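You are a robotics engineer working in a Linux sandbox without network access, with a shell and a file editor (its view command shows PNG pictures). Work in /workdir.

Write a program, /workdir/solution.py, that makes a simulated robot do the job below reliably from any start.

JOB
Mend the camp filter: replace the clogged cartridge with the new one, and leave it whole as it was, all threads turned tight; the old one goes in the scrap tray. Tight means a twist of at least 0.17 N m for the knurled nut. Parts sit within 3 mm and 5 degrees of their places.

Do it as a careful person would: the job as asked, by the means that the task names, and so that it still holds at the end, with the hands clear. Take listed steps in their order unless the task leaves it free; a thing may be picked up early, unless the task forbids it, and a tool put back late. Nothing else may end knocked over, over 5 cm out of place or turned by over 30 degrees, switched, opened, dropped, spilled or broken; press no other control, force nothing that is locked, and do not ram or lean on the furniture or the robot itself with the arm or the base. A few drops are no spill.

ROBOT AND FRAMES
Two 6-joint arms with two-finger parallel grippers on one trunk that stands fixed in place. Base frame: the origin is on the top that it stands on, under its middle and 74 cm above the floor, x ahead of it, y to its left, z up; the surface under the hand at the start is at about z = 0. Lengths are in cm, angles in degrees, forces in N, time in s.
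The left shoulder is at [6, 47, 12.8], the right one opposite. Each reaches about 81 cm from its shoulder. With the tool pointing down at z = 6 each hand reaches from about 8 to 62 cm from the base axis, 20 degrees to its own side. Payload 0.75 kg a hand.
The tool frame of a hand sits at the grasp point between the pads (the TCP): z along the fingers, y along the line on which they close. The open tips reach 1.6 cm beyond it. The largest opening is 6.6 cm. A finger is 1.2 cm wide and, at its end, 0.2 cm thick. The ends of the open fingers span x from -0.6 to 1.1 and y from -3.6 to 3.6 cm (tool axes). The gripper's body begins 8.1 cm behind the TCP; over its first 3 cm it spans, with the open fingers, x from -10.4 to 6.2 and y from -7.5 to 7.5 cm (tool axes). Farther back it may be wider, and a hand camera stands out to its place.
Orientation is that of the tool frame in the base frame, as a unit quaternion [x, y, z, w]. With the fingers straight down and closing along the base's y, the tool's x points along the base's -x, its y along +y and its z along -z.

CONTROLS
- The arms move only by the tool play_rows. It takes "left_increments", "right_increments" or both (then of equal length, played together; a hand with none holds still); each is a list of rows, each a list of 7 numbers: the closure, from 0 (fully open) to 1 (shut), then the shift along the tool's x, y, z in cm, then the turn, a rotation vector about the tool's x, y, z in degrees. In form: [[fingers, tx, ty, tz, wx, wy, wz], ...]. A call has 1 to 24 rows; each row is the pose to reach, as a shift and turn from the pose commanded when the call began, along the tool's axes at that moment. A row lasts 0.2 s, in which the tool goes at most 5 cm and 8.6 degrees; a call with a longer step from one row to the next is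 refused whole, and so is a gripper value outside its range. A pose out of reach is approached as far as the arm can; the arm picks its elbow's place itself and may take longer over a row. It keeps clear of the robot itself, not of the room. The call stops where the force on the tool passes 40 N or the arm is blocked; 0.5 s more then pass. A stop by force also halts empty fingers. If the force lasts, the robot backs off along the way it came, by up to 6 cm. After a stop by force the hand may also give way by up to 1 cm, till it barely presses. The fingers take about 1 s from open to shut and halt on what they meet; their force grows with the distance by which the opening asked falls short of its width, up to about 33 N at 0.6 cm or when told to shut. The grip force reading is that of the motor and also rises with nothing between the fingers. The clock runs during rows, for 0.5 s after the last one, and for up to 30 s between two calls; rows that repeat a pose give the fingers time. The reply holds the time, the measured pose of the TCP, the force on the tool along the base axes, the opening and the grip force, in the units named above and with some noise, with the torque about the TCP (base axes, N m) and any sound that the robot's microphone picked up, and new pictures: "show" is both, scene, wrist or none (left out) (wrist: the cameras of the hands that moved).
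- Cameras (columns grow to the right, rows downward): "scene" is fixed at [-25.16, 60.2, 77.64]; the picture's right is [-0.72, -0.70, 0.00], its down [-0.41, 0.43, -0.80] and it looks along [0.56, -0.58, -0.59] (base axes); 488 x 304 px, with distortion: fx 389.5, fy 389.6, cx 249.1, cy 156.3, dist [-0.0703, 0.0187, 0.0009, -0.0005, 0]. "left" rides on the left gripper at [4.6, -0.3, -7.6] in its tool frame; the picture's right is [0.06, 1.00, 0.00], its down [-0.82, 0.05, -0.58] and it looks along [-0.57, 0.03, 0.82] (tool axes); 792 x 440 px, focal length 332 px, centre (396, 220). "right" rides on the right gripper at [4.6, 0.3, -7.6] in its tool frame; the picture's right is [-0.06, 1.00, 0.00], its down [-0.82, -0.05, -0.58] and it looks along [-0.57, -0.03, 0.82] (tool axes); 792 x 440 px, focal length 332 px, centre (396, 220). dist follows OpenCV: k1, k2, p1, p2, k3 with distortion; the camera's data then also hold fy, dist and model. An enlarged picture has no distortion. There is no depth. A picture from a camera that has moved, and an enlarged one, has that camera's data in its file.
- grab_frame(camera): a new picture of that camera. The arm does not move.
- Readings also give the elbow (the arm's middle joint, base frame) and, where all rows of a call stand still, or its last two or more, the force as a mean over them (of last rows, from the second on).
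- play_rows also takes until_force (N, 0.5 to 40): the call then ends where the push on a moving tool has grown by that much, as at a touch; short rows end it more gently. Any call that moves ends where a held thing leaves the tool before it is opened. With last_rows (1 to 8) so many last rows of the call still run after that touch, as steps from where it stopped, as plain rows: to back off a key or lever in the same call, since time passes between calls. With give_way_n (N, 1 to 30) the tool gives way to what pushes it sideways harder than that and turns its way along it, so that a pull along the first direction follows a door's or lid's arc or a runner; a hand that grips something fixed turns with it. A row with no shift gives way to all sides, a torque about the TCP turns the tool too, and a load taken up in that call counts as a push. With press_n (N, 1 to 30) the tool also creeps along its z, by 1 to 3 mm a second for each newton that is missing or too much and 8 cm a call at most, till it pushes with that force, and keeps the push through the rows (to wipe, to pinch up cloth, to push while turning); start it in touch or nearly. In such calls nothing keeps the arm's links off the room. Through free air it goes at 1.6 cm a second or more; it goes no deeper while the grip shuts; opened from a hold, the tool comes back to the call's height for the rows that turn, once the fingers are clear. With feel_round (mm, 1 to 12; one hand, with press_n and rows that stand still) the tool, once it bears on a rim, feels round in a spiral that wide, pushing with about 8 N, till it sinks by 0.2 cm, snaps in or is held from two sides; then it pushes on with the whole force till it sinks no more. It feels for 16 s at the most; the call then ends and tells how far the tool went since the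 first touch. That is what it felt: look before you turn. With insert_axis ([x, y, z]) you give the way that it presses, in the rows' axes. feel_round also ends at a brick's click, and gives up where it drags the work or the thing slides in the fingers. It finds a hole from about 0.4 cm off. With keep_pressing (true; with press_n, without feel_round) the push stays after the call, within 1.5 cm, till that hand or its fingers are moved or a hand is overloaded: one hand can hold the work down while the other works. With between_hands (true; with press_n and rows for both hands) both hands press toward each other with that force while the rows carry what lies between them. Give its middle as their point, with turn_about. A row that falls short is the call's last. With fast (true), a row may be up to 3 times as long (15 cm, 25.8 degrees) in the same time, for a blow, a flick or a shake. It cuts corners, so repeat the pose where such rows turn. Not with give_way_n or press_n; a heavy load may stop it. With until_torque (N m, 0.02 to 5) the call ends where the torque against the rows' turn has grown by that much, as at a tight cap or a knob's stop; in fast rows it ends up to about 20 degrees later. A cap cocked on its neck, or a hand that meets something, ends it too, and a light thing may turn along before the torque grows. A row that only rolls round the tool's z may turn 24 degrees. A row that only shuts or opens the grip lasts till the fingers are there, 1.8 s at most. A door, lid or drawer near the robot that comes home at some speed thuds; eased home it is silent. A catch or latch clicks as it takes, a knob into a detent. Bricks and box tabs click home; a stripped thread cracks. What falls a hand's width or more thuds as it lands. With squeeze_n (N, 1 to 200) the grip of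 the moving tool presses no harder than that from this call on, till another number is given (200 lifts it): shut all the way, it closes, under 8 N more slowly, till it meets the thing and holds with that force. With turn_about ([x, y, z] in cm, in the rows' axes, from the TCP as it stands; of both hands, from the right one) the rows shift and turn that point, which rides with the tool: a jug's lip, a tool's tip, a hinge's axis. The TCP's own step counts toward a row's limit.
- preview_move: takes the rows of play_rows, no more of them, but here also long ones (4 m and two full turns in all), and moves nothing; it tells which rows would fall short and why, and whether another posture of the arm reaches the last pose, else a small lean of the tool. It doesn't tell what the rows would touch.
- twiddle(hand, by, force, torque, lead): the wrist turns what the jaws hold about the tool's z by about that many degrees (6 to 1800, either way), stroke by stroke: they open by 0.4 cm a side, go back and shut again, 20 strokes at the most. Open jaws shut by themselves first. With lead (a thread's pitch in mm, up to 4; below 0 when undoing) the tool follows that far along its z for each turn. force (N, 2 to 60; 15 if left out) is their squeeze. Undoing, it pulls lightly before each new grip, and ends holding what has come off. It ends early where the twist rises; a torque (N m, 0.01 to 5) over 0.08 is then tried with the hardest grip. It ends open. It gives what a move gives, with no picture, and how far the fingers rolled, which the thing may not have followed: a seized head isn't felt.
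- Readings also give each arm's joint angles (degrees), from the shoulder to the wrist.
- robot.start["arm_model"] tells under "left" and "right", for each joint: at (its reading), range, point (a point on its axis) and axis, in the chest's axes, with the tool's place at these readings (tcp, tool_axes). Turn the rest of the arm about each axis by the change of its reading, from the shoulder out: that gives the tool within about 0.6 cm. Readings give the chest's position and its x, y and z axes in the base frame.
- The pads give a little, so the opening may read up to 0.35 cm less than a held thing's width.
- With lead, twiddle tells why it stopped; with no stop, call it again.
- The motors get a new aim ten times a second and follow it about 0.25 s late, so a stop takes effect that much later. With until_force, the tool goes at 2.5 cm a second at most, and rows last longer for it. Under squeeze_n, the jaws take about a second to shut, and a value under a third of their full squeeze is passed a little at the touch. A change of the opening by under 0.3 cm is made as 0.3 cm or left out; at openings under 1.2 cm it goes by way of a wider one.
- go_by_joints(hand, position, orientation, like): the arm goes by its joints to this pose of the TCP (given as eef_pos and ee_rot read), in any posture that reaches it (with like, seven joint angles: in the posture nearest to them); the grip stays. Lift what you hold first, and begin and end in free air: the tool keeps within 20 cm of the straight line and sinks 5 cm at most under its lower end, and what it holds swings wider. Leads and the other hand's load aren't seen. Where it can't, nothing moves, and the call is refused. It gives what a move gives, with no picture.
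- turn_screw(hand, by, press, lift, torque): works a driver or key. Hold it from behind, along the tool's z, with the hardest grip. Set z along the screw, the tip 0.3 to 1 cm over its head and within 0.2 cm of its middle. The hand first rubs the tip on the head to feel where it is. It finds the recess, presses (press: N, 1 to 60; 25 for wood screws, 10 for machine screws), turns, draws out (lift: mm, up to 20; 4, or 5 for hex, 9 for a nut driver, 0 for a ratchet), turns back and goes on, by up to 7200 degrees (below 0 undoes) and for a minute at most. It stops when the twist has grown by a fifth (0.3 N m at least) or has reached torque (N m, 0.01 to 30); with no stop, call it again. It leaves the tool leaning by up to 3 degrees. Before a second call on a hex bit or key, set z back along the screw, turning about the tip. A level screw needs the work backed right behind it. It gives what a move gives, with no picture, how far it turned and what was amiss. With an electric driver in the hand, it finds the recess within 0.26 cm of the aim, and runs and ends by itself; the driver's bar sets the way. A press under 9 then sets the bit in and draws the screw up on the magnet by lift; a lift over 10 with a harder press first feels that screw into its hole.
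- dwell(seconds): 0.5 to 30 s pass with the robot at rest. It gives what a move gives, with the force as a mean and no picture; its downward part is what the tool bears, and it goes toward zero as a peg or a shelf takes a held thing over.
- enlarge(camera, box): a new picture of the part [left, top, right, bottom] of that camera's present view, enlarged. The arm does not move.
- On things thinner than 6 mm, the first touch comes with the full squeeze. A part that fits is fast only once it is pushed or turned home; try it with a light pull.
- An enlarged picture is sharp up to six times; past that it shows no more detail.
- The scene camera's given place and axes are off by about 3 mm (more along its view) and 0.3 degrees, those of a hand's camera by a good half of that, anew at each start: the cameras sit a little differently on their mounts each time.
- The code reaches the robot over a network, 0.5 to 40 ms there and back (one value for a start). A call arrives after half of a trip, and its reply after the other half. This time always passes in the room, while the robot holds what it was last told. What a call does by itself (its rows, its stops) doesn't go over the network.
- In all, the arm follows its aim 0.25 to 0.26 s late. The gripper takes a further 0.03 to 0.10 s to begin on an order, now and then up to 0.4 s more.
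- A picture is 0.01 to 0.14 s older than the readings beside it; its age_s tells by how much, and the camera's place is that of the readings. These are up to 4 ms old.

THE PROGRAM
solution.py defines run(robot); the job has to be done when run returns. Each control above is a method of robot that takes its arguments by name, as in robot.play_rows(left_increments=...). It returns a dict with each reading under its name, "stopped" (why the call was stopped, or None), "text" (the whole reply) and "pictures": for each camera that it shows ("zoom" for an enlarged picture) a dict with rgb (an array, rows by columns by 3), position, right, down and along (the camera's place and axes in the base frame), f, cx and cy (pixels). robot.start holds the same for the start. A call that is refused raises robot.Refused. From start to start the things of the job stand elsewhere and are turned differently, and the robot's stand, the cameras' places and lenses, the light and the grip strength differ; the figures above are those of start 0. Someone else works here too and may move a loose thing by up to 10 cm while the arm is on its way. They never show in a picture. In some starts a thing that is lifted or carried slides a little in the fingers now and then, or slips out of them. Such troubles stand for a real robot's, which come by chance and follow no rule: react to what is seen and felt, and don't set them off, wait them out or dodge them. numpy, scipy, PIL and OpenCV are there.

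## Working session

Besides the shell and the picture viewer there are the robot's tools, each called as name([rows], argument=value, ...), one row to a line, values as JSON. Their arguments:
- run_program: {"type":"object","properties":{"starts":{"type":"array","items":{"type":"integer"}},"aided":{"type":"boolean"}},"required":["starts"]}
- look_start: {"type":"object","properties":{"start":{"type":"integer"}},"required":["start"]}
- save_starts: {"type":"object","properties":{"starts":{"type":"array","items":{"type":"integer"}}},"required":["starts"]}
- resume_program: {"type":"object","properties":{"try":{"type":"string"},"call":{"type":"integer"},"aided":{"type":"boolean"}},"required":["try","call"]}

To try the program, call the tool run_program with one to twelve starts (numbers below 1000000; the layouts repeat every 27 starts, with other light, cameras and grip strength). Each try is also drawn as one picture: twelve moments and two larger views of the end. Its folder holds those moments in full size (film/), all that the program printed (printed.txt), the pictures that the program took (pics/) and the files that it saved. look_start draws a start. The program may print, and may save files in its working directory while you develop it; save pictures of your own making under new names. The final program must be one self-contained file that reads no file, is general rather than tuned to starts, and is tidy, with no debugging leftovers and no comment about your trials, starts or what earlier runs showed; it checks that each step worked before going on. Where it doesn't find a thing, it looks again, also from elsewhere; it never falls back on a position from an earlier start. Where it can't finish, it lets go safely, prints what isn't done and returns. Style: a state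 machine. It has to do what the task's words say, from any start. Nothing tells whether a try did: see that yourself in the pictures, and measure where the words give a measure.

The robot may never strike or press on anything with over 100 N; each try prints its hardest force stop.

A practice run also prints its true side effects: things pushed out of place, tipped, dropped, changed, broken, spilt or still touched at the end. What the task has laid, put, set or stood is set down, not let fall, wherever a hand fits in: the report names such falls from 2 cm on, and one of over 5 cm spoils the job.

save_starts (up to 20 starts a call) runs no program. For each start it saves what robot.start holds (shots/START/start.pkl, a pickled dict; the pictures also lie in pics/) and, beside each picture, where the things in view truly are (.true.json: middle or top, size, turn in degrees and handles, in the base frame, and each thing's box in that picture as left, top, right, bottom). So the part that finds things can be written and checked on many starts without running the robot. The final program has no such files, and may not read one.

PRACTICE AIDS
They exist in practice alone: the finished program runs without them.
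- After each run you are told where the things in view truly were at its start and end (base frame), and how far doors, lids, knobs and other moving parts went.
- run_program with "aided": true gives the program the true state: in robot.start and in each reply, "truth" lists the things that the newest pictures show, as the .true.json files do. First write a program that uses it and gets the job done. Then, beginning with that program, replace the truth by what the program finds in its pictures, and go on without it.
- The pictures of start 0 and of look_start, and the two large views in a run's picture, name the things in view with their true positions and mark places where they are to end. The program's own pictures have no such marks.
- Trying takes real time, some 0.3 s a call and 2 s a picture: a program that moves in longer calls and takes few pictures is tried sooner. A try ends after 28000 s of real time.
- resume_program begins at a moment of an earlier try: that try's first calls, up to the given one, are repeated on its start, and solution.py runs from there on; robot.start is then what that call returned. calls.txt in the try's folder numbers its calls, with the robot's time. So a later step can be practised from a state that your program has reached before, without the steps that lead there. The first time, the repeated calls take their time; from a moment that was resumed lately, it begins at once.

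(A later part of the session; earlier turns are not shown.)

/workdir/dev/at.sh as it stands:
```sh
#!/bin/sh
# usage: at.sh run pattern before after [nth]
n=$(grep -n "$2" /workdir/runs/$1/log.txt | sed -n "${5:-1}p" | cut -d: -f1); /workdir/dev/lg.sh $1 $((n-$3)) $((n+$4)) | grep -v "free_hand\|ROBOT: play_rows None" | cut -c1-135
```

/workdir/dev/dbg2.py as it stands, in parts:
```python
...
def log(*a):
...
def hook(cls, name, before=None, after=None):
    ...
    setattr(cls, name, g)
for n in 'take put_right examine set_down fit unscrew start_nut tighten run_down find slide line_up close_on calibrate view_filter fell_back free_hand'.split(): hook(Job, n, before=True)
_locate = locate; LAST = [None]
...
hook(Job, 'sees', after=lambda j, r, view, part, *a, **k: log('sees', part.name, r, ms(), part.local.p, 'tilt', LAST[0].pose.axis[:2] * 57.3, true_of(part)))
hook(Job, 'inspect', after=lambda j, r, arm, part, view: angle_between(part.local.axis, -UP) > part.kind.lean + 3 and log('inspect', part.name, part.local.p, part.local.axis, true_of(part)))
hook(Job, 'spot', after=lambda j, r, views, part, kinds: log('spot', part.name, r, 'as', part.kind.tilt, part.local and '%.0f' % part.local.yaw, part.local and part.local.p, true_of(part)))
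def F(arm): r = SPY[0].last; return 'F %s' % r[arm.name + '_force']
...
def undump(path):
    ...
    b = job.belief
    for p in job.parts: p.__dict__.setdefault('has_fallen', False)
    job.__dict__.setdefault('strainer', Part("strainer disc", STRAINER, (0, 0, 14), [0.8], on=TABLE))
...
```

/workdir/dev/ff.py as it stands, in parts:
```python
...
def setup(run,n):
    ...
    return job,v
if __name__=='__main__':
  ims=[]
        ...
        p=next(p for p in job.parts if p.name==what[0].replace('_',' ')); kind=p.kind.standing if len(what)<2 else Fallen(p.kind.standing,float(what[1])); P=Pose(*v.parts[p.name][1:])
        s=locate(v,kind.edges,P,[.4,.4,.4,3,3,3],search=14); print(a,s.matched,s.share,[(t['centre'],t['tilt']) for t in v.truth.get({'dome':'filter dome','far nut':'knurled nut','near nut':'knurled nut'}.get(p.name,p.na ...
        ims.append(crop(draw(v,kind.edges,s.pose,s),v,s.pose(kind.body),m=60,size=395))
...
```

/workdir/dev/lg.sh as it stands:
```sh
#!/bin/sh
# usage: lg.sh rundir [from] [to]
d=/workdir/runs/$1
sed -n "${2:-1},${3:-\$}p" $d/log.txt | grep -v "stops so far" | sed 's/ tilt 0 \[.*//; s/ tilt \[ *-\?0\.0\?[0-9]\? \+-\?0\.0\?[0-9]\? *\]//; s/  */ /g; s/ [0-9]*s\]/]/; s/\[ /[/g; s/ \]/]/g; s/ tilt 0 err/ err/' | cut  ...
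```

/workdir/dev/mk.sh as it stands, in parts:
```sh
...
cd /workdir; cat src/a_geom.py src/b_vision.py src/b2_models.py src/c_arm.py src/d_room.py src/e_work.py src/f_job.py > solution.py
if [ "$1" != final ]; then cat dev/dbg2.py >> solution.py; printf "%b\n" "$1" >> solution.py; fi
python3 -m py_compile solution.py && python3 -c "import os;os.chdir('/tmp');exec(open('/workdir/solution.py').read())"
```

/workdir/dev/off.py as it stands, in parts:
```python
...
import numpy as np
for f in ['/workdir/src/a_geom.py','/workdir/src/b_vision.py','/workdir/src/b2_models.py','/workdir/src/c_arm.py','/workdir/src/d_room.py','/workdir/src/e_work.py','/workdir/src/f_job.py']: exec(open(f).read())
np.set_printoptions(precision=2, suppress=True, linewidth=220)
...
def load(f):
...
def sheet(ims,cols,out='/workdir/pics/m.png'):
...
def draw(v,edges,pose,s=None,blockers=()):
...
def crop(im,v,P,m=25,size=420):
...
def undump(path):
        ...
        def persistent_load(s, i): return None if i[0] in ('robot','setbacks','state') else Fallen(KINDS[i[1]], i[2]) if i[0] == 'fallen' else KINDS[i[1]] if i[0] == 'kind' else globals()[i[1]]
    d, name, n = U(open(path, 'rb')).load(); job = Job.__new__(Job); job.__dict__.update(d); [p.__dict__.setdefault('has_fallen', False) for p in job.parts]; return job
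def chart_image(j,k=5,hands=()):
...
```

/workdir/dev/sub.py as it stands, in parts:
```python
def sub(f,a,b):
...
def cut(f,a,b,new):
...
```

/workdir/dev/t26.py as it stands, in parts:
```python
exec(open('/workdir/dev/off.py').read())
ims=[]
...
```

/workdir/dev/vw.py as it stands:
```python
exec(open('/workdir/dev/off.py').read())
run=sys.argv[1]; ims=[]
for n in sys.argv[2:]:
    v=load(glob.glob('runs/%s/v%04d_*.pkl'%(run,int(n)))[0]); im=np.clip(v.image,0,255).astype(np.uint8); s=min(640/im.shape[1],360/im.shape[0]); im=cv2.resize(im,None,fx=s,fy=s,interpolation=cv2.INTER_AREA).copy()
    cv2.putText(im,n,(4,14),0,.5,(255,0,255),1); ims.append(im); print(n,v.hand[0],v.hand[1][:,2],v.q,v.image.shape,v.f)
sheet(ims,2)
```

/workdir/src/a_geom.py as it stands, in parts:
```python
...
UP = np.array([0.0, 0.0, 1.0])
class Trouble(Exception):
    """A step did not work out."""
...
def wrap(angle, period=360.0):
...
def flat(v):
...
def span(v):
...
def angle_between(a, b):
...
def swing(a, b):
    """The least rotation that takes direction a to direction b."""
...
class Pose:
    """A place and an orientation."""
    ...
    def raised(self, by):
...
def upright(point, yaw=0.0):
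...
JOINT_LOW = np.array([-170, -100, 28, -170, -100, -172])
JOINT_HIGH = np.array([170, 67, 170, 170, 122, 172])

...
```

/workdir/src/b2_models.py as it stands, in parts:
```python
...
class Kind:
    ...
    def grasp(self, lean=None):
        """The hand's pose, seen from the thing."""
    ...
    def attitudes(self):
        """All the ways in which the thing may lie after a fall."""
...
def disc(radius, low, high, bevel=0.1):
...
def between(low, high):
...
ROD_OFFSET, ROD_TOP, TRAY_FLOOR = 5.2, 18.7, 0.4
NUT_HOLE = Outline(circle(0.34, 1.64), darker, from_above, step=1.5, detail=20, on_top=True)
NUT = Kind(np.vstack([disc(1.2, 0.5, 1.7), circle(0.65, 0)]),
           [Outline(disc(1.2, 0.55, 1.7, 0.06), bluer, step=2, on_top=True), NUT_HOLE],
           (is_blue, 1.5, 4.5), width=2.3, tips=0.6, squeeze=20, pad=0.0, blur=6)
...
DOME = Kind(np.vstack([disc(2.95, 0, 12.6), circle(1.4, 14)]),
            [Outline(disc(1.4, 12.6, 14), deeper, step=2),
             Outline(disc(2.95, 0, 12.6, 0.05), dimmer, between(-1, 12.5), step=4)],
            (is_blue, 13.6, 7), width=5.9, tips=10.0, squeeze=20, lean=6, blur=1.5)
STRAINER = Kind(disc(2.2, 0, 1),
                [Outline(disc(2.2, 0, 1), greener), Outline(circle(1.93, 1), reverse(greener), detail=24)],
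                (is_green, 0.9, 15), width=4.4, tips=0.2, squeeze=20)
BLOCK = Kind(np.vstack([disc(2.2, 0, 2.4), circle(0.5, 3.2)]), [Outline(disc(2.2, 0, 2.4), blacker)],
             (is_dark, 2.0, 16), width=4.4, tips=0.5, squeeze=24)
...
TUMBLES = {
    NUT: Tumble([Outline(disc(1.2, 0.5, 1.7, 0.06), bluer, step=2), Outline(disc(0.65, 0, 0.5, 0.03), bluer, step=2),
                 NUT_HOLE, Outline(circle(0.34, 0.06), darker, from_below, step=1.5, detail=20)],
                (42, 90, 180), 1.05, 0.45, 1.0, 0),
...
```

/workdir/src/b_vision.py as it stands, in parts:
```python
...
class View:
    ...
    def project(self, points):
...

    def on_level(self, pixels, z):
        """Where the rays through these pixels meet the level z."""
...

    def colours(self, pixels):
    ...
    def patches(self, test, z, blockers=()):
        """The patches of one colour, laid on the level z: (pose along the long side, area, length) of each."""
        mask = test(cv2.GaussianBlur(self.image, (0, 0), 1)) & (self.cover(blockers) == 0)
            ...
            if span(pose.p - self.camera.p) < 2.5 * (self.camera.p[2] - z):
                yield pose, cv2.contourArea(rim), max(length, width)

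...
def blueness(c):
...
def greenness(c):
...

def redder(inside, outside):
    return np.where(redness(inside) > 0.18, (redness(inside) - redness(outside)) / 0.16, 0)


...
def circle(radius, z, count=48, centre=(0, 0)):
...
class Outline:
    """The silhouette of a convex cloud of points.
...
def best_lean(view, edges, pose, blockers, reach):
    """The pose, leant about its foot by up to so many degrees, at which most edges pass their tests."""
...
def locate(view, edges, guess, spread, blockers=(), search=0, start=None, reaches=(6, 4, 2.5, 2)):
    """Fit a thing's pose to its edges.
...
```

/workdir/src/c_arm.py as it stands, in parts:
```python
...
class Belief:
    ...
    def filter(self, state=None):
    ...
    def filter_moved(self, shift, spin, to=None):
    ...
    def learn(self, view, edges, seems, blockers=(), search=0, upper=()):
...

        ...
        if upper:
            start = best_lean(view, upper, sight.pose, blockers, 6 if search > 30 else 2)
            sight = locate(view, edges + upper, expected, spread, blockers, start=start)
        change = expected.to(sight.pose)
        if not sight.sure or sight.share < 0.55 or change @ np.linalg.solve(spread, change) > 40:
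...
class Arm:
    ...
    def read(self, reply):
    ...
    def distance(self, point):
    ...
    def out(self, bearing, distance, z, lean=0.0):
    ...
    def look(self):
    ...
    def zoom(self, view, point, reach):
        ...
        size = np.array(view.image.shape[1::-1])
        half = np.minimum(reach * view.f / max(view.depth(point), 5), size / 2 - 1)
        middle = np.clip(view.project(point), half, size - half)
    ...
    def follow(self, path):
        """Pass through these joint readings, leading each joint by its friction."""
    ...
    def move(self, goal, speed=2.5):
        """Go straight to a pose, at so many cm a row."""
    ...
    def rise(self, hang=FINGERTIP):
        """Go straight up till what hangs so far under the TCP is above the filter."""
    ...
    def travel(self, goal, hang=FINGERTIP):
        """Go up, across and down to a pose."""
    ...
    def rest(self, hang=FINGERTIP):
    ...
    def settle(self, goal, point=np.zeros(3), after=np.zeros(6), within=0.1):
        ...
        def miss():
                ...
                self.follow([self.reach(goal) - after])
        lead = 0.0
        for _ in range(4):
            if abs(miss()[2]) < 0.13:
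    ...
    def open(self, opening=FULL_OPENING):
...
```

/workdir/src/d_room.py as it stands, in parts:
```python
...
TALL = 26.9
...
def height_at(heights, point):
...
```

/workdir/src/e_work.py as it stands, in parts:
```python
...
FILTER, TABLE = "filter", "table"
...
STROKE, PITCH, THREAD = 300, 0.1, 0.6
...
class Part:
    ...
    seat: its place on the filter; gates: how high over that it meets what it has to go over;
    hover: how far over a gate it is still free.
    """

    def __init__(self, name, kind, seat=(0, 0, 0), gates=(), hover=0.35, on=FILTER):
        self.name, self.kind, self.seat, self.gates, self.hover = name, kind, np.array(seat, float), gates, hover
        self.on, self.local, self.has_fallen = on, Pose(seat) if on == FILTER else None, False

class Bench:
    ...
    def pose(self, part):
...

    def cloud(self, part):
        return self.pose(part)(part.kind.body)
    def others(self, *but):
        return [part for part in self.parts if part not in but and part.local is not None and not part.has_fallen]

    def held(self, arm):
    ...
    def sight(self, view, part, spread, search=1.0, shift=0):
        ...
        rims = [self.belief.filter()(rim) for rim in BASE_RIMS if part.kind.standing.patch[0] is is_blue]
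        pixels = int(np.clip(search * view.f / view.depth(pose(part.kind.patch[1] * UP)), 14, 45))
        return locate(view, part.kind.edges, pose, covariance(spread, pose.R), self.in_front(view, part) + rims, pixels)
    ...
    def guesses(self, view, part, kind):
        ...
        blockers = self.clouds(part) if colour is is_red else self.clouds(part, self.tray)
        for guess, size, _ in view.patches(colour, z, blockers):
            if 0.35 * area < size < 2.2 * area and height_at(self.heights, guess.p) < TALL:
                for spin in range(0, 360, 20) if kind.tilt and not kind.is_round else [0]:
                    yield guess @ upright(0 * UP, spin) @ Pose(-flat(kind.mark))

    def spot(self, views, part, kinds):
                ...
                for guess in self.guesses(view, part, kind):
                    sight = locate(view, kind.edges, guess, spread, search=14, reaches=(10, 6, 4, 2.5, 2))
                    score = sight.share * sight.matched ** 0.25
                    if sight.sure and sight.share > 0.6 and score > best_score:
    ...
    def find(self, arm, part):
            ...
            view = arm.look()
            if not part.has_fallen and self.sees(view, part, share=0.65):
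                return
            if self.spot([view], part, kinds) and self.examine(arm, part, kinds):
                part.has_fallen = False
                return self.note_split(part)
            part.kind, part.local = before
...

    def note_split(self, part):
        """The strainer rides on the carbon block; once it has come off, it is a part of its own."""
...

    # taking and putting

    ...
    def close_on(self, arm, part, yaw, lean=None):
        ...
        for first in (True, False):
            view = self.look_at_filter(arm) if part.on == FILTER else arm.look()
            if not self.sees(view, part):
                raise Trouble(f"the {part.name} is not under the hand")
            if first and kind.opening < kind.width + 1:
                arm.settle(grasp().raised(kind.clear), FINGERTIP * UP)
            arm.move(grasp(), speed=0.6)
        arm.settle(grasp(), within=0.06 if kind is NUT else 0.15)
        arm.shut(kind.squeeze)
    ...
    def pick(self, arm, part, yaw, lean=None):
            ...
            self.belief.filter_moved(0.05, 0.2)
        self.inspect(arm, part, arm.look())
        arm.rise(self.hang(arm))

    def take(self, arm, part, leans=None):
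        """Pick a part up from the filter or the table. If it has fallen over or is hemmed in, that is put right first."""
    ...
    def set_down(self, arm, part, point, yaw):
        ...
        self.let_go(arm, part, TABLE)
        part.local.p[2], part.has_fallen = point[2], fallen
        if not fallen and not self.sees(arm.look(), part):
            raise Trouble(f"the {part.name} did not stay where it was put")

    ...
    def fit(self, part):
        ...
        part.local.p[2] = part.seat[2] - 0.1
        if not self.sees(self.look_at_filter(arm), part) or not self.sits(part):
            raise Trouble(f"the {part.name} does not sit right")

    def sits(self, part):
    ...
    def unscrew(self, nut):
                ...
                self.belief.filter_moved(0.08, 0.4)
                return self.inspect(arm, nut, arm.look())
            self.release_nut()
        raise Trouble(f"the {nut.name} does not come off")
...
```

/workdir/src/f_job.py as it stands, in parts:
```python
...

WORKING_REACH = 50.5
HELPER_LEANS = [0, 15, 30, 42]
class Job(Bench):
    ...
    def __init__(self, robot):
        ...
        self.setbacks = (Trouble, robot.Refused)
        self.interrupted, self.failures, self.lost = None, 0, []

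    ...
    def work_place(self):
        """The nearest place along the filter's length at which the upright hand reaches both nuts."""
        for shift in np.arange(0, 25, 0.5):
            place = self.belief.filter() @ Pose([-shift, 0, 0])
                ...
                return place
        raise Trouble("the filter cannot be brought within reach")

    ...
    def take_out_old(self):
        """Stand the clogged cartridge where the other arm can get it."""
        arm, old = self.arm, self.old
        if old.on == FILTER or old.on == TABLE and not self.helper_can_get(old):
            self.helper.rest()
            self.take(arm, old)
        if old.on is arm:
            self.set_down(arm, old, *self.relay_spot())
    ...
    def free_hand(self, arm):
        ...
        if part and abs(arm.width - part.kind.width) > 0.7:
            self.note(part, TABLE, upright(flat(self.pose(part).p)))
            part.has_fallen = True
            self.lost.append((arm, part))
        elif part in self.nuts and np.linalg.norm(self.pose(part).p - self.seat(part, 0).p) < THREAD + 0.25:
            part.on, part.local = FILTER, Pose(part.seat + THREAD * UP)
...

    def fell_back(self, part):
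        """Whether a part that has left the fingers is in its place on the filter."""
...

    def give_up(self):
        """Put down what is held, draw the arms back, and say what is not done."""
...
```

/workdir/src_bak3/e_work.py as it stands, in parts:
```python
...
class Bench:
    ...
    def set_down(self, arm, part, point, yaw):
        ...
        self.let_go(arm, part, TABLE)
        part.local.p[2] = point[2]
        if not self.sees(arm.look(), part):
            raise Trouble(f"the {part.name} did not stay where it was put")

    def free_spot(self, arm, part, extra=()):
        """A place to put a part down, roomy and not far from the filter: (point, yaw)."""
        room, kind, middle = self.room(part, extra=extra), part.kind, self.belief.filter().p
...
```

View /workdir/pics/m1.png

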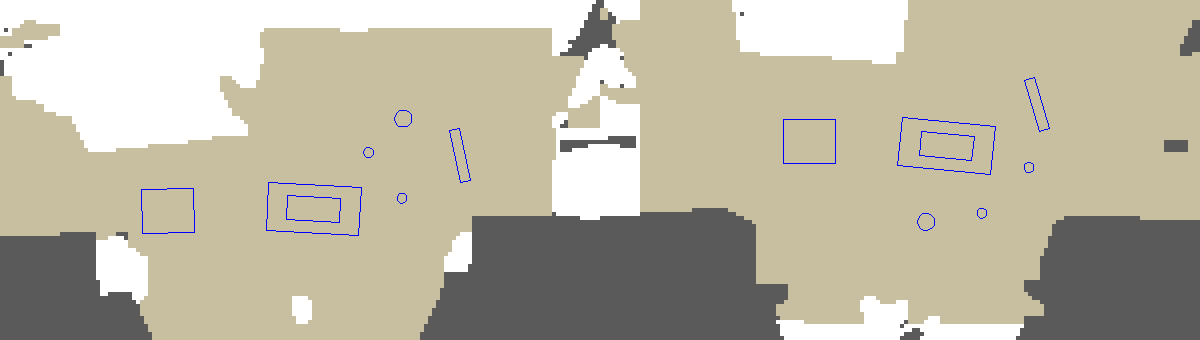

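```bash
cd /workdir; python3 - <<'E'
import json
for l in open('/workdir/runs/038_start14/follow.txt'):
    r=json.loads(l)
    if 291<=r[0]<=301: print(r[0],'goal',[round(x) for x in r[6]],'cmd',[round(x,1) for x in r[7]],'got',[round(x,1) for x in r[8]])
E
dev/at.sh 038_start26 "TROUBLE the clogged cartridge is not under" 9 0; dev/at.sh 038_start26 "TROUBLE the clogged cartridge did not" 24 0 | grep -v "nod\|filter r"; python3 dev/vw.py 038_start14 293 296 >/dev/null
```

```text
291 goal [-9, -43, 128, -13, 84, 58] cmd [-8.7, -43.9, 127.8, -12.9, 84.1, 58.1] got [-8.7, -43.1, 127.7, -12.6, 84.5, 58.0]
292 goal [-9, -37, 152, -15, 55, 65] cmd [-8.9, -37.2, 152.5, -15.3, 54.6, 65.5] got [-8.9, -37.8, 152.6, -15.0, 54.5, 65.2]
294 goal [-9, -37, 152, -15, 55, 66] cmd [-8.6, -36.6, 151.4, -15.4, 54.9, 66.5] got [-8.9, -37.0, 152.4, -15.0, 54.6, 65.9]
295 goal [-9, -28, 159, -19, 40, 72] cmd [-8.8, -27.6, 159.1, -19.4, 39.3, 72.5] got [-8.7, -33.2, 155.7, -16.5, 47.8, 68.8]
297 goal [-9, -28, 159, -19, 40, 72] cmd [-8.8, -27.6, 159.0, -19.3, 39.3, 72.4] got [-9.0, -33.6, 155.6, -16.3, 47.8, 67.9]
298 goal [-9, -24, 156, -16, 48, 68] cmd [-9.0, -24.2, 155.3, -16.3, 47.7, 67.9] got [-8.9, -29.7, 152.3, -14.8, 55.1, 65.6]
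299 goal [-9, -18, 152, -15, 55, 66] cmd [-8.9, -18.1, 152.0, -14.8, 55.1, 65.6] got [-9.1, -23.7, 149.0, -13.8, 62.0, 63.8]
300 goal [-9, -12, 149, -14, 62, 64] cmd [-9.1, -11.8, 148.6, -13.8, 61.9, 63.8] got [-9.1, -19.4, 145.6, -13.5, 68.3, 62.5]
[480] take l clogged cartridge
[480] find l clogged cartridge
[482] spot clogged cartridge True as 90 102 [16.66 11.58 -0.05] 
[482] examine l clogged cartridge 
[485] spot clogged cartridge True as 90 -78 [17.12 9.82 -0.01] 
[485] put_right l clogged cartridge
[485] close_on l clogged cartridge -78.10 -35
[489] sees clogged cartridge True 178/0.58 [17.32 9.67 0.1] 
[491] sees clogged cartridge False 182/0.44 [17.32 9.67 0.1] 
[491] !! TROUBLE the clogged cartridge is not under the hand close_on < pick < put_right < take < recover
[519] shut 3.96 19.8 F [0.6, -2.9, 0.0]
[521] sees clogged cartridge True 122/0.64 [-0.33 0. 2.44] tilt [0.01 -0.18] 
[521] inspect clogged cartridge [-0.33 0. 2.44] [0.57 -0. -0.82] 
[522] set_down l clogged cartridge [43.63 41.69 0.] -158.00
[526] sees clogged cartridge True 120/0.63 [4.55 -0.01 3.31] tilt [-0.54 -0.24] 
[526] inspect clogged cartridge [4.55 -0.01 3.31] [-0.82 0. -0.57] 
[531] find l clogged cartridge
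[535] spot clogged cartridge False as 0 -158 [43.69 41.84 0.] 
[537] spot clogged cartridge True as 0 176 [43.95 41.63 0.41] 
[537] examine l clogged cartridge 
[540] spot clogged cartridge True as 0 176 [43.63 41.66 0.9] 
[540] close_on l clogged cartridge -8.04 0
[544] sees clogged cartridge True 121/0.63 [43.44 41.78 2.1] 
[546] sees clogged cartridge True 130/0.57 [43.38 41.86 2.22] 
[547] settled [0.01 -0.07 -0.06] [0.19 0.06 -0.22]
[548] shut 4.08 19.3 F [13.2, -3.0, -0.6]
[550] sees clogged cartridge True 121/0.67 [0.26 -0.01 6.24] tilt [0.14 -0.05] 
[551] find l scrap tray
[554] sees scrap tray True 104/0.95 [37.68 17.03 0.4] 
[554] set_down l clogged cartridge [37.68 17.03 0.4] -43.39
[558] sees clogged cartridge True 117/0.65 [0.2 -0.01 6.3] tilt [0.14 -0.12] 
[564] sees clogged cartridge False 9/0.06 [38.35 16.54 0.4] 
[564] !! TROUBLE the clogged cartridge did not stay where it was put set_down < scrap_old
```

View /workdir/pics/m.png

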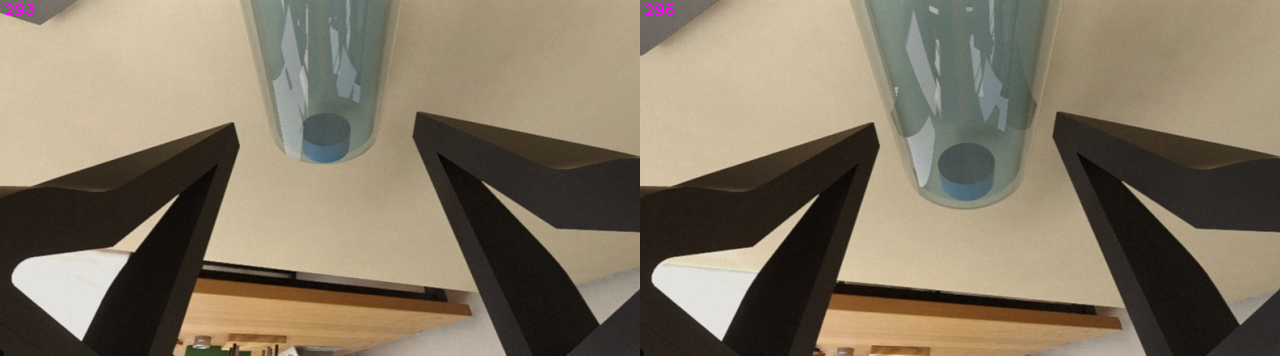

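```bash
cd /workdir; cat > dev/t27.py <<'E'
exec(open('/workdir/dev/ff.py').read().split("if __name__")[0])
def trial(run,n,name,top=2):
    job,v=setup(run,n); part=next(p for p in job.parts if p.name==name); out=[]
    for kind in part.kind.attitudes():
        spread = [1, 1, 0.15, 0.05, 0.05, 0.05 if kind.is_round else 10]
        for g in job.guesses(v,part,kind):
            s=locate(v, kind.edges, g, spread, search=14, reaches=(10, 6, 4, 2.5, 2)); out.append((s.share*s.matched**.25,kind,s))
    out.sort(key=lambda o:-o[0]); pick=[]
    for o in out:
        if all(o[1].tilt!=p[1].tilt or not o[1].is_round and abs(wrap(o[2].pose.yaw-p[2].pose.yaw))>30 for p in pick): pick.append(o)
    print(run,n,name,[t['tilt'] for t in v.truth.get({'dome':'filter dome','far nut':'knurled nut','near nut':'knurled nut'}.get(name,name),[])],['t%d y%.0f %.2f (%d %.2f)'%(k.tilt,s.pose.yaw,sc,s.matched,s.share) for sc,k,s in pick[:4]])
    return [crop(draw(v,k.edges,s.pose,s),v,s.pose(k.body),m=40,size=390) for _,k,s in pick[:top]] or [cv2.resize(np.clip(v.image,0,255).astype(np.uint8),(390,217))]
if __name__=='__main__':
    ims=[]
    for a in sys.argv[1:]: run,n,name=a.split(':'); ims+=trial(run,n,name.replace('_',' '))
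    sheet(ims,4)
E
grep "spot clog" runs/038_start26/log.txt | sed -n 6,14p | cut -c1-80; python3 dev/t27.py 038_start26:482:clogged_cartridge 038_start26:485:clogged_cartridge 038_start26:564:clogged_cartridge $(grep "spot clog" runs/038_start26/log.txt | sed -n 8,9p | sed 's/^\[\([0-9]*\).*/038_start26:\1:clogged_cartridge/')
```

```text
[537 700s]   spot clogged cartridge True as 0 176 [43.95 41.63  0.41] 
[540 701s]    spot clogged cartridge True as 0 176 [43.63 41.66  0.9 ] 
[581 750s]   spot clogged cartridge False as 0 -43 [38.35 16.54  0.4 ] 
[583 752s]   spot clogged cartridge False as 0 -43 [38.35 16.54  0.4 ] 
[585 754s]   spot clogged cartridge False as 0 -43 [38.35 16.54  0.4 ] 
[587 756s]   spot clogged cartridge False as 0 -43 [38.35 16.54  0.4 ] 
[589 759s]   spot clogged cartridge False as 0 -43 [38.35 16.54  0.4 ] 
[591 761s]   spot clogged cartridge False as 0 -43 [38.35 16.54  0.4 ] 
[593 764s]   spot clogged cartridge False as 0 -43 [38.35 16.54  0.4 ] 
038_start26 482 clogged cartridge [] ['t90 y103 2.93 (97 0.93)', 't90 y156 0.92 (40 0.37)', 't90 y-83 0.69 (48 0.26)', 't90 y-162 0.65 (33 0.27)']
038_start26 485 clogged cartridge [] ['t90 y-78 2.34 (169 0.65)', 't90 y102 1.36 (92 0.44)', 't90 y71 0.58 (58 0.21)', 't90 y-166 0.46 (28 0.20)']
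038_start26 564 clogged cartridge [] ['t90 y118 1.21 (74 0.41)', 't90 y-59 1.06 (75 0.36)', 't90 y33 0.68 (40 0.27)', 't90 y-156 0.52 (23 0.24)']
038_start26 581 clogged cartridge [] ['t90 y120 1.44 (66 0.50)', 't90 y-64 0.75 (38 0.30)', 't90 y-137 0.64 (36 0.26)', 't90 y24 0.50 (30 0.21)']
038_start26 583 clogged cartridge [] ['t90 y120 0.88 (37 0.36)', 't90 y-76 0.84 (36 0.34)', 't90 y89 0.70 (35 0.29)', 't90 y150 0.64 (31 0.27)']
```

View /workdir/pics/m.png

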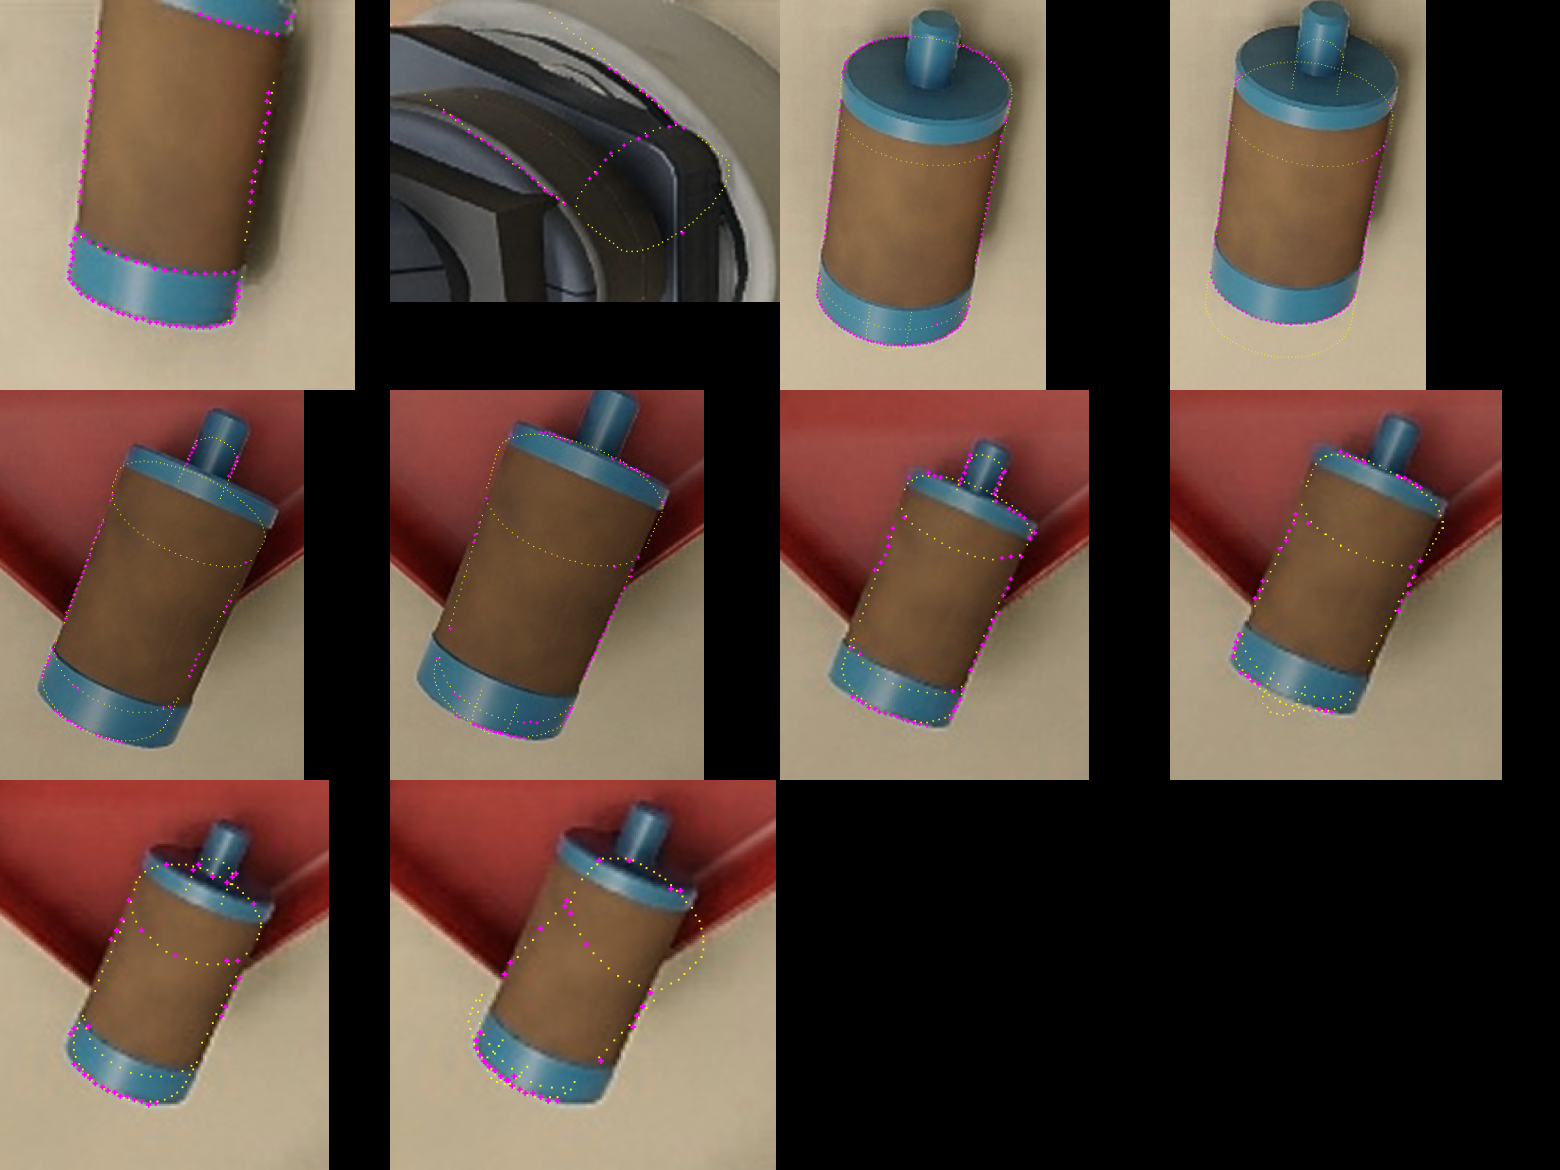

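```bash
cd /workdir; cp -r src src_bak4; cat > /tmp/e.py <<'E'
exec(open('/workdir/dev/sub.py').read())
sub('src/a_geom.py','JOINT_HIGH = np.array([170, 67, 170,','JOINT_HIGH = np.array([170, 67, 152,')
sub('src/b_vision.py','''def redder(inside''','''def brassier(inside, outside):
    return np.where(blueness(inside) < -0.16, (blueness(outside) - blueness(inside)) / 0.12, 0)


def redder(inside''')
sub('src/b_vision.py','''    def on_level(self''','''    def scale(self, point):
        """Pixels to the cm at a point."""
        return self.f / max(self.depth(point), 3)

    def on_level(self''')
sub('src/c_arm.py','reach * view.f / max(view.depth(point), 5)','reach * view.scale(point)')
sub('src/b2_models.py','''Outline(disc(0.65, 0, 0.5, 0.03), bluer, step=2),
                 NUT_HOLE, Outline(circle(0.34, 0.06), darker, from_below, step=1.5, detail=20)],''','''Outline(circle(0.63, 0.04), brassier, from_below, step=1.5),
                 Outline(disc(0.65, 0, 0.5, 0.03), differs, between(0.1, 0.45), step=2), NUT_HOLE,
                 Outline(circle(0.32, 0.03), darker, from_below, step=1.5, detail=20)],''')
sub('src/c_arm.py','''            start = best_lean(view, upper, sight.pose, blockers, 6 if search > 30 else 2)
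            sight = locate(view, edges + upper, expected, spread, blockers, start=start)
''','''            starts = best_lean(view, upper, sight.pose, blockers, 6 if search > 30 else 2), expected
            sight = max((locate(view, edges + upper, expected, spread, blockers, start=start) for start in starts),
                        key=lambda each: each.matched)
''')
sub('src/c_arm.py','''        lead = 0.0
''','''        if abs(miss()[2]) > 1.3:
            raise Trouble(f"the {self.name} hand is held up on its way to {np.round(goal.p)}")
        lead = 0.0
''')
W='src/e_work.py'
sub(W,'''    hover: how far over a gate it is still free.
''','''    hover: how far over a gate it is still free; lost_by: the arm that has to look for it, while its place is not known.
''')
sub(W,'self.on, self.local, self.has_fallen = on, Pose(seat) if on == FILTER else None, False','self.on, self.local, self.lost_by = on, Pose(seat) if on == FILTER else None, None')
sub(W,'and not part.has_fallen]','and not part.lost_by]')
sub(W,'''    def cloud(self, part):''','''    def lose(self, arm, part):
        pose = self.pose(part)
        part.on, part.local, part.lost_by = TABLE, upright(flat(pose.p), pose.yaw), arm

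    def cloud(self, part):''')
sub(W,'pixels = int(np.clip(search * view.f / view.depth(pose(part.kind.patch[1] * UP)), 14, 45))','pixels = int(np.clip(search * view.scale(pose(part.kind.patch[1] * UP)), 14, 45))')
sub(W,'''        for guess, size, _ in view.patches(colour, z, blockers):
            if 0.35 * area < size < 2.2 * area and height_at(self.heights, guess.p) < TALL:
                for spin in range(0, 360, 20) if kind.tilt and not kind.is_round else [0]:
                    yield guess @ upright(0 * UP, spin) @ Pose(-flat(kind.mark))
''','''        spins = range(0, 360, 20) if kind.tilt and not kind.is_round else [0]
        guesses = [patch @ upright(0 * UP, spin) @ Pose(-flat(kind.mark))
                   for patch, size in view.patches(colour, z, blockers) if 0.35 * area < size < 2.2 * area for spin in spins]
        return [guess for guess in guesses if height_at(self.heights, guess.p) < TALL]
''')
sub('src/b_vision.py','yield pose, cv2.contourArea(rim), max(length, width)','yield pose, cv2.contourArea(rim)')
sub('src/b_vision.py','(pose along the long side, area, length) of each','(pose along the long side, area) of each')
sub(W,'''                    sight = locate(view, kind.edges, guess, spread, search=14, reaches=(10, 6, 4, 2.5, 2))
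''','''                    search = int(np.clip(1.3 * view.scale(guess.p), 14, 45))
                    sight = locate(view, kind.edges, guess, spread, search=search, reaches=(10, 6, 4, 2.5, 2))
''')
sub(W,'if not part.has_fallen and self.sees(view, part, share=0.65):','if not part.lost_by and self.sees(view, part, share=0.65):')
sub(W,'''                part.has_fallen = False
                return self.note_split(part)''','''                return self.note_found(part)''')
cut(W,'    def note_split(self','    # taking and putting','''    def note_found(self, part):
        """The strainer rides on the carbon block; once it has come off, it is a part of its own."""
        part.lost_by = None
        if part.kind.standing is BLOCK and self.strainer not in self.parts:
            self.strainer.local, self.strainer.lost_by = upright(flat(self.pose(part).p)), self.arm
            self.stack.insert(2, self.strainer)
            self.parts.append(self.strainer)

    def measure(self, arm, part, view):
        """Measure how a part lies in the fingers, where it may have slid. Tells whether it was seen."""
        before = part.local
        sight = self.sight(view, part, [0.4, 0.4, 0.4, 3, 3, 3], 0.5)
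        if sight.share < 0.8:
            slides = circle(1, 0, 8)[:, [0, 2, 1]] @ arm.pose().R.T
            other = max((self.sight(view, part, [0.6, 0.6, 0.6, 6, 6, 4], 0.7, slide) for slide in slides),
                        key=lambda each: each.matched * each.share)
            if other.matched * other.share > 1.3 * sight.matched * sight.share:
                sight = other
        if sight.sure:
            self.note(part, arm, sight.pose)
            if angle_between(before.axis, part.local.axis) < part.kind.blur:
                part.local.R = swing(part.local.axis, before.axis) @ part.local.R
                self.sees(view, part, [0.4, 0.4, 0.4, 0.03, 0.03, 3], search=0)
        return sight.sure

    def inspect(self, arm, part, view):
        if not self.measure(arm, part, view):
            raise Trouble(f"the {part.name} is not seen in the hand")

    def shows_strainer(self, view):
        """Whether the green of the strainer shows through the dome."""
        pixels = view.project(self.belief.filter()(circle(1.8, self.strainer.seat[2] + STRAINER.height)))
        return np.mean(greenness(view.colours(pixels[None])) > 0.03) > 0.1

''')
sub(W,'''            if not self.sees(view, part):
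                raise Trouble(f"the {part.name} is not under the hand")''','''            if not self.sees(view, part) and (first or not kind.tilt):
                raise Trouble(f"the {part.name} is not under the hand")''')
sub(W,'''        self.inspect(arm, part, arm.look())
        arm.rise(self.hang(arm))

    def take''','''        self.measure(arm, part, arm.look())
        arm.rise(self.hang(arm))

    def take''')
sub(W,'''        self.inspect(arm, part, arm.look())
        arm.move(goal().raised(0.3), speed=0.8)''','''        self.measure(arm, part, arm.look())
        arm.move(goal().raised(0.3), speed=0.8)''')
sub(W,'''        part.local.p[2], part.has_fallen = point[2], fallen
        if not fallen and not self.sees(arm.look(), part):
            raise''','''        part.local.p[2] = point[2]
        if fallen:
            self.lose(arm, part)
        elif not self.sees(arm.look(), part):
            self.lose(arm, part)
            raise''')
sub(W,'''        if not self.sees(self.look_at_filter(arm), part) or not self.sits(part):
            raise Trouble(f"the {part.name} does not sit right")
''','''        view = self.look_at_filter(arm)
        if not self.sees(view, part) or not self.sits(part):
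            raise Trouble(f"the {part.name} does not sit right")
        if part.kind is DOME and not self.shows_strainer(view):
            self.take(arm, part)
            raise Trouble("the strainer disc is not under the dome")
''')
sub(W,'''                return self.inspect(arm, nut, arm.look())
''','''                return
''')
J='src/f_job.py'
sub(J,'WORKING_REACH = 50.5','EASY_REACH, FARTHEST_REACH = 48.7, 50.0')
cut(J,'        for shift in np.arange(0, 25, 0.5):','        raise Trouble("the filter cannot be brought','''        for shift in [0, *np.arange(1.5, 25, 0.5)]:
            place = self.belief.filter() @ Pose([-shift, 0, 0])
            if self.arm.distance(place([ROD_OFFSET, 0, 0])) <= (EASY_REACH if shift else FARTHEST_REACH):
                return place
''')
sub(J,'self.interrupted, self.failures, self.lost = None, 0, []','self.interrupted, self.failures = None, 0')
sub(J,'''            self.note(part, TABLE, upright(flat(self.pose(part).p)))
            part.has_fallen = True
            self.lost.append((arm, part))
''','''            self.lose(arm, part)
''')
cut(J,'    def fell_back(self','    def give_up','''    def is_in_place(self, part):
        """Look down on the filter to see whether a part is in its place there."""
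        arm, before = self.arm, (part.kind, part.on, part.local)
        kinds = [kind for kind in part.kind.attitudes() if not kind.tilt]
        arm.open()
        arm.travel(self.seat(part, self.work_yaw(part)).raised(kinds[0].clear + 2 + self.failures) @ kinds[0].grasp())
        view = self.look_at_filter(arm)
        for kind in kinds:
            part.kind, part.on, part.local = kind, FILTER, Pose(part.seat + THREAD * UP * (kind is NUT))
            if self.sees(view, part):
                self.note_found(part)
                return True
        part.kind, part.on, part.local = before
        return False

    def check_pile(self):
        """See whether a lost part has dropped back into its place, and whether the topmost ones are still there."""
        order = [self.old, self.new] + self.stack + self.nuts
        pile = [part for part in order if part.on == FILTER]
        loose = [part for part in order[order.index(pile[-1]) + 1 if pile else 0:-2] + self.nuts if part.lost_by is self.arm]
        for part in loose + pile[::-1]:
            if part.on == FILTER and part in self.nuts or self.is_in_place(part):
                return
            self.lose(self.arm, part)

    def recover(self):
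        """Get the hands free, see how things stand, and go back to the step that failed."""
        arm, helper = self.arm, self.helper
        self.free_hand(helper)
        self.free_hand(arm)
        if self.interrupted == self.survey:
            return self.survey
        helper.rest(self.hang(helper))
        part = self.held(arm)
        if part:
            self.park(arm, part)
            self.lose(arm, part)
        self.belief.filter_moved(0.3, 1.5)
        self.view_filter()
        self.check_pile()
        for part in self.parts:
            if part.lost_by is helper:
                arm.rest()
                self.find(helper, part)
                helper.rest()
            elif part.lost_by:
                self.find(arm, part)
        return self.take_out_old if self.interrupted == self.scrap_old else self.interrupted

''')
sub(J,'''        arm, old = self.arm, self.old
        if old.on == FILTER or''','''        arm, old = self.arm, self.old
        if old.on == TABLE and span(self.pose(old)(old.kind.body).mean(0) - self.pose(self.tray).p) < 3:
            self.scrapped = True
            return self.put_together
        if old.on == FILTER or''')
# dev
sub('dev/dbg2.py','view_filter fell_back free_hand','view_filter is_in_place')
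sub('dev/dbg2.py',"for p in job.parts: p.__dict__.setdefault('has_fallen', False)","for p in job.parts + [job.__dict__.get('strainer', job.old)]: p.__dict__.setdefault('lost_by', None)")
sub('dev/dbg2.py',"hook(Job, 'inspect', after=lambda j, r, arm, part, view: angle_between(part.local.axis, -UP) > part.kind.lean + 3 and log('inspect', part.name,","hook(Job, 'shows_strainer', after=lambda j, r, view: log('strainer shows', r))\nhook(Job, 'measure', after=lambda j, r, arm, part, view: (not r or angle_between(part.local.axis, -UP) > part.kind.lean + 3) and log('measure', r, part.name,")
sub('dev/off.py',"p.__dict__.setdefault('has_fallen', False)","p.__dict__.setdefault('lost_by', None)")
sub('dev/t27.py',"search=14,","search=int(np.clip(1.3 * v.scale(g.p), 14, 45)),")
E
python3 /tmp/e.py && grep -n "has_fallen\|self.lost\b" src/*.py; dev/mk.sh ""; python3 dev/t27.py 038_start26:485:clogged_cartridge 038_start26:250:far_nut 038_start26:247:far_nut 038_start0:224:far_nut 038_start0:221:far_nut 038_start0:677:near_nut 038_start0:674:near_nut  038_start4:310:dome 038_start4:312:dome 038_start4:320:dome
cat > dev/t28.py <<'E'
exec(open('/workdir/dev/off.py').read())
out=[]
for run in sorted(glob.glob('runs/033_*')+glob.glob('runs/038_*')+glob.glob('runs/030_*')):
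    for l in open(run+'/log.txt'):
        if 'sees dome True' in l and l.split(']')[1].split('[')[1].split()[-1][:2] in ('2.','3.'):
            f=glob.glob(run+'/v%04d_*'%int(l.split()[0][1:]))
            if not f: continue
            v=load(f[0]); F=upright([*v.filter[:2],0],v.filter[2])
            if v.parts['dome'][0]!='filter' or v.hand[0][2]<18: continue
            g=greenness(v.colours(v.project(F(circle(1.8,15)))[None])); g0=greenness(v.colours(v.project(F(circle(2.7,15)))[None])); out.append((np.mean(g>.03),np.mean(g0>.03)))
out=np.array(out); print(len(out),np.percentile(out,[0,5,50,100],axis=0))
E
python3 dev/t28.py
```

```text
038_start26 485 clogged cartridge [] ['t90 y102 3.50 (242 0.89)', 't90 y-78 2.34 (169 0.65)', 't90 y56 0.46 (48 0.18)', 't90 y148 0.37 (41 0.14)']
038_start26 250 far nut [180, 0] ['t180 y3 2.83 (144 0.82)', 't0 y3 2.14 (83 0.71)', 't42 y-176 1.89 (77 0.64)', 't42 y-107 1.48 (63 0.53)']
038_start26 247 far nut [180, 0] ['t0 y96 1.51 (20 0.71)', 't42 y-139 1.50 (21 0.70)', 't90 y139 1.50 (21 0.70)', 't180 y11 1.50 (29 0.64)']
038_start0 224 far nut [180, 0] ['t180 y51 2.01 (107 0.63)', 't0 y51 1.65 (68 0.58)', 't90 y-127 1.47 (63 0.52)', 't42 y-140 1.37 (59 0.50)']
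038_start0 221 far nut [180, 0] ['t180 y141 1.75 (37 0.71)', 't42 y66 1.57 (23 0.72)', 't42 y-132 1.49 (22 0.69)', 't90 y-129 1.48 (23 0.68)']
038_start0 677 near nut [180, 0] ['t0 y37 3.26 (117 0.99)', 't180 y174 2.69 (156 0.76)', 't42 y176 2.23 (100 0.70)', 't42 y-146 1.73 (72 0.60)']
038_start0 674 near nut [180, 0] ['t0 y37 2.59 (45 1.00)', 't42 y-152 2.55 (46 0.98)', 't42 y-117 2.39 (43 0.93)', 't42 y-51 2.29 (43 0.90)']
038_start4 310 dome [90] []
038_start4 312 dome [90] []
038_start4 320 dome [90] []
64 [[0.   0.  ]
 [0.02 0.  ]
 [0.23 0.02]
 [0.54 0.15]]
```

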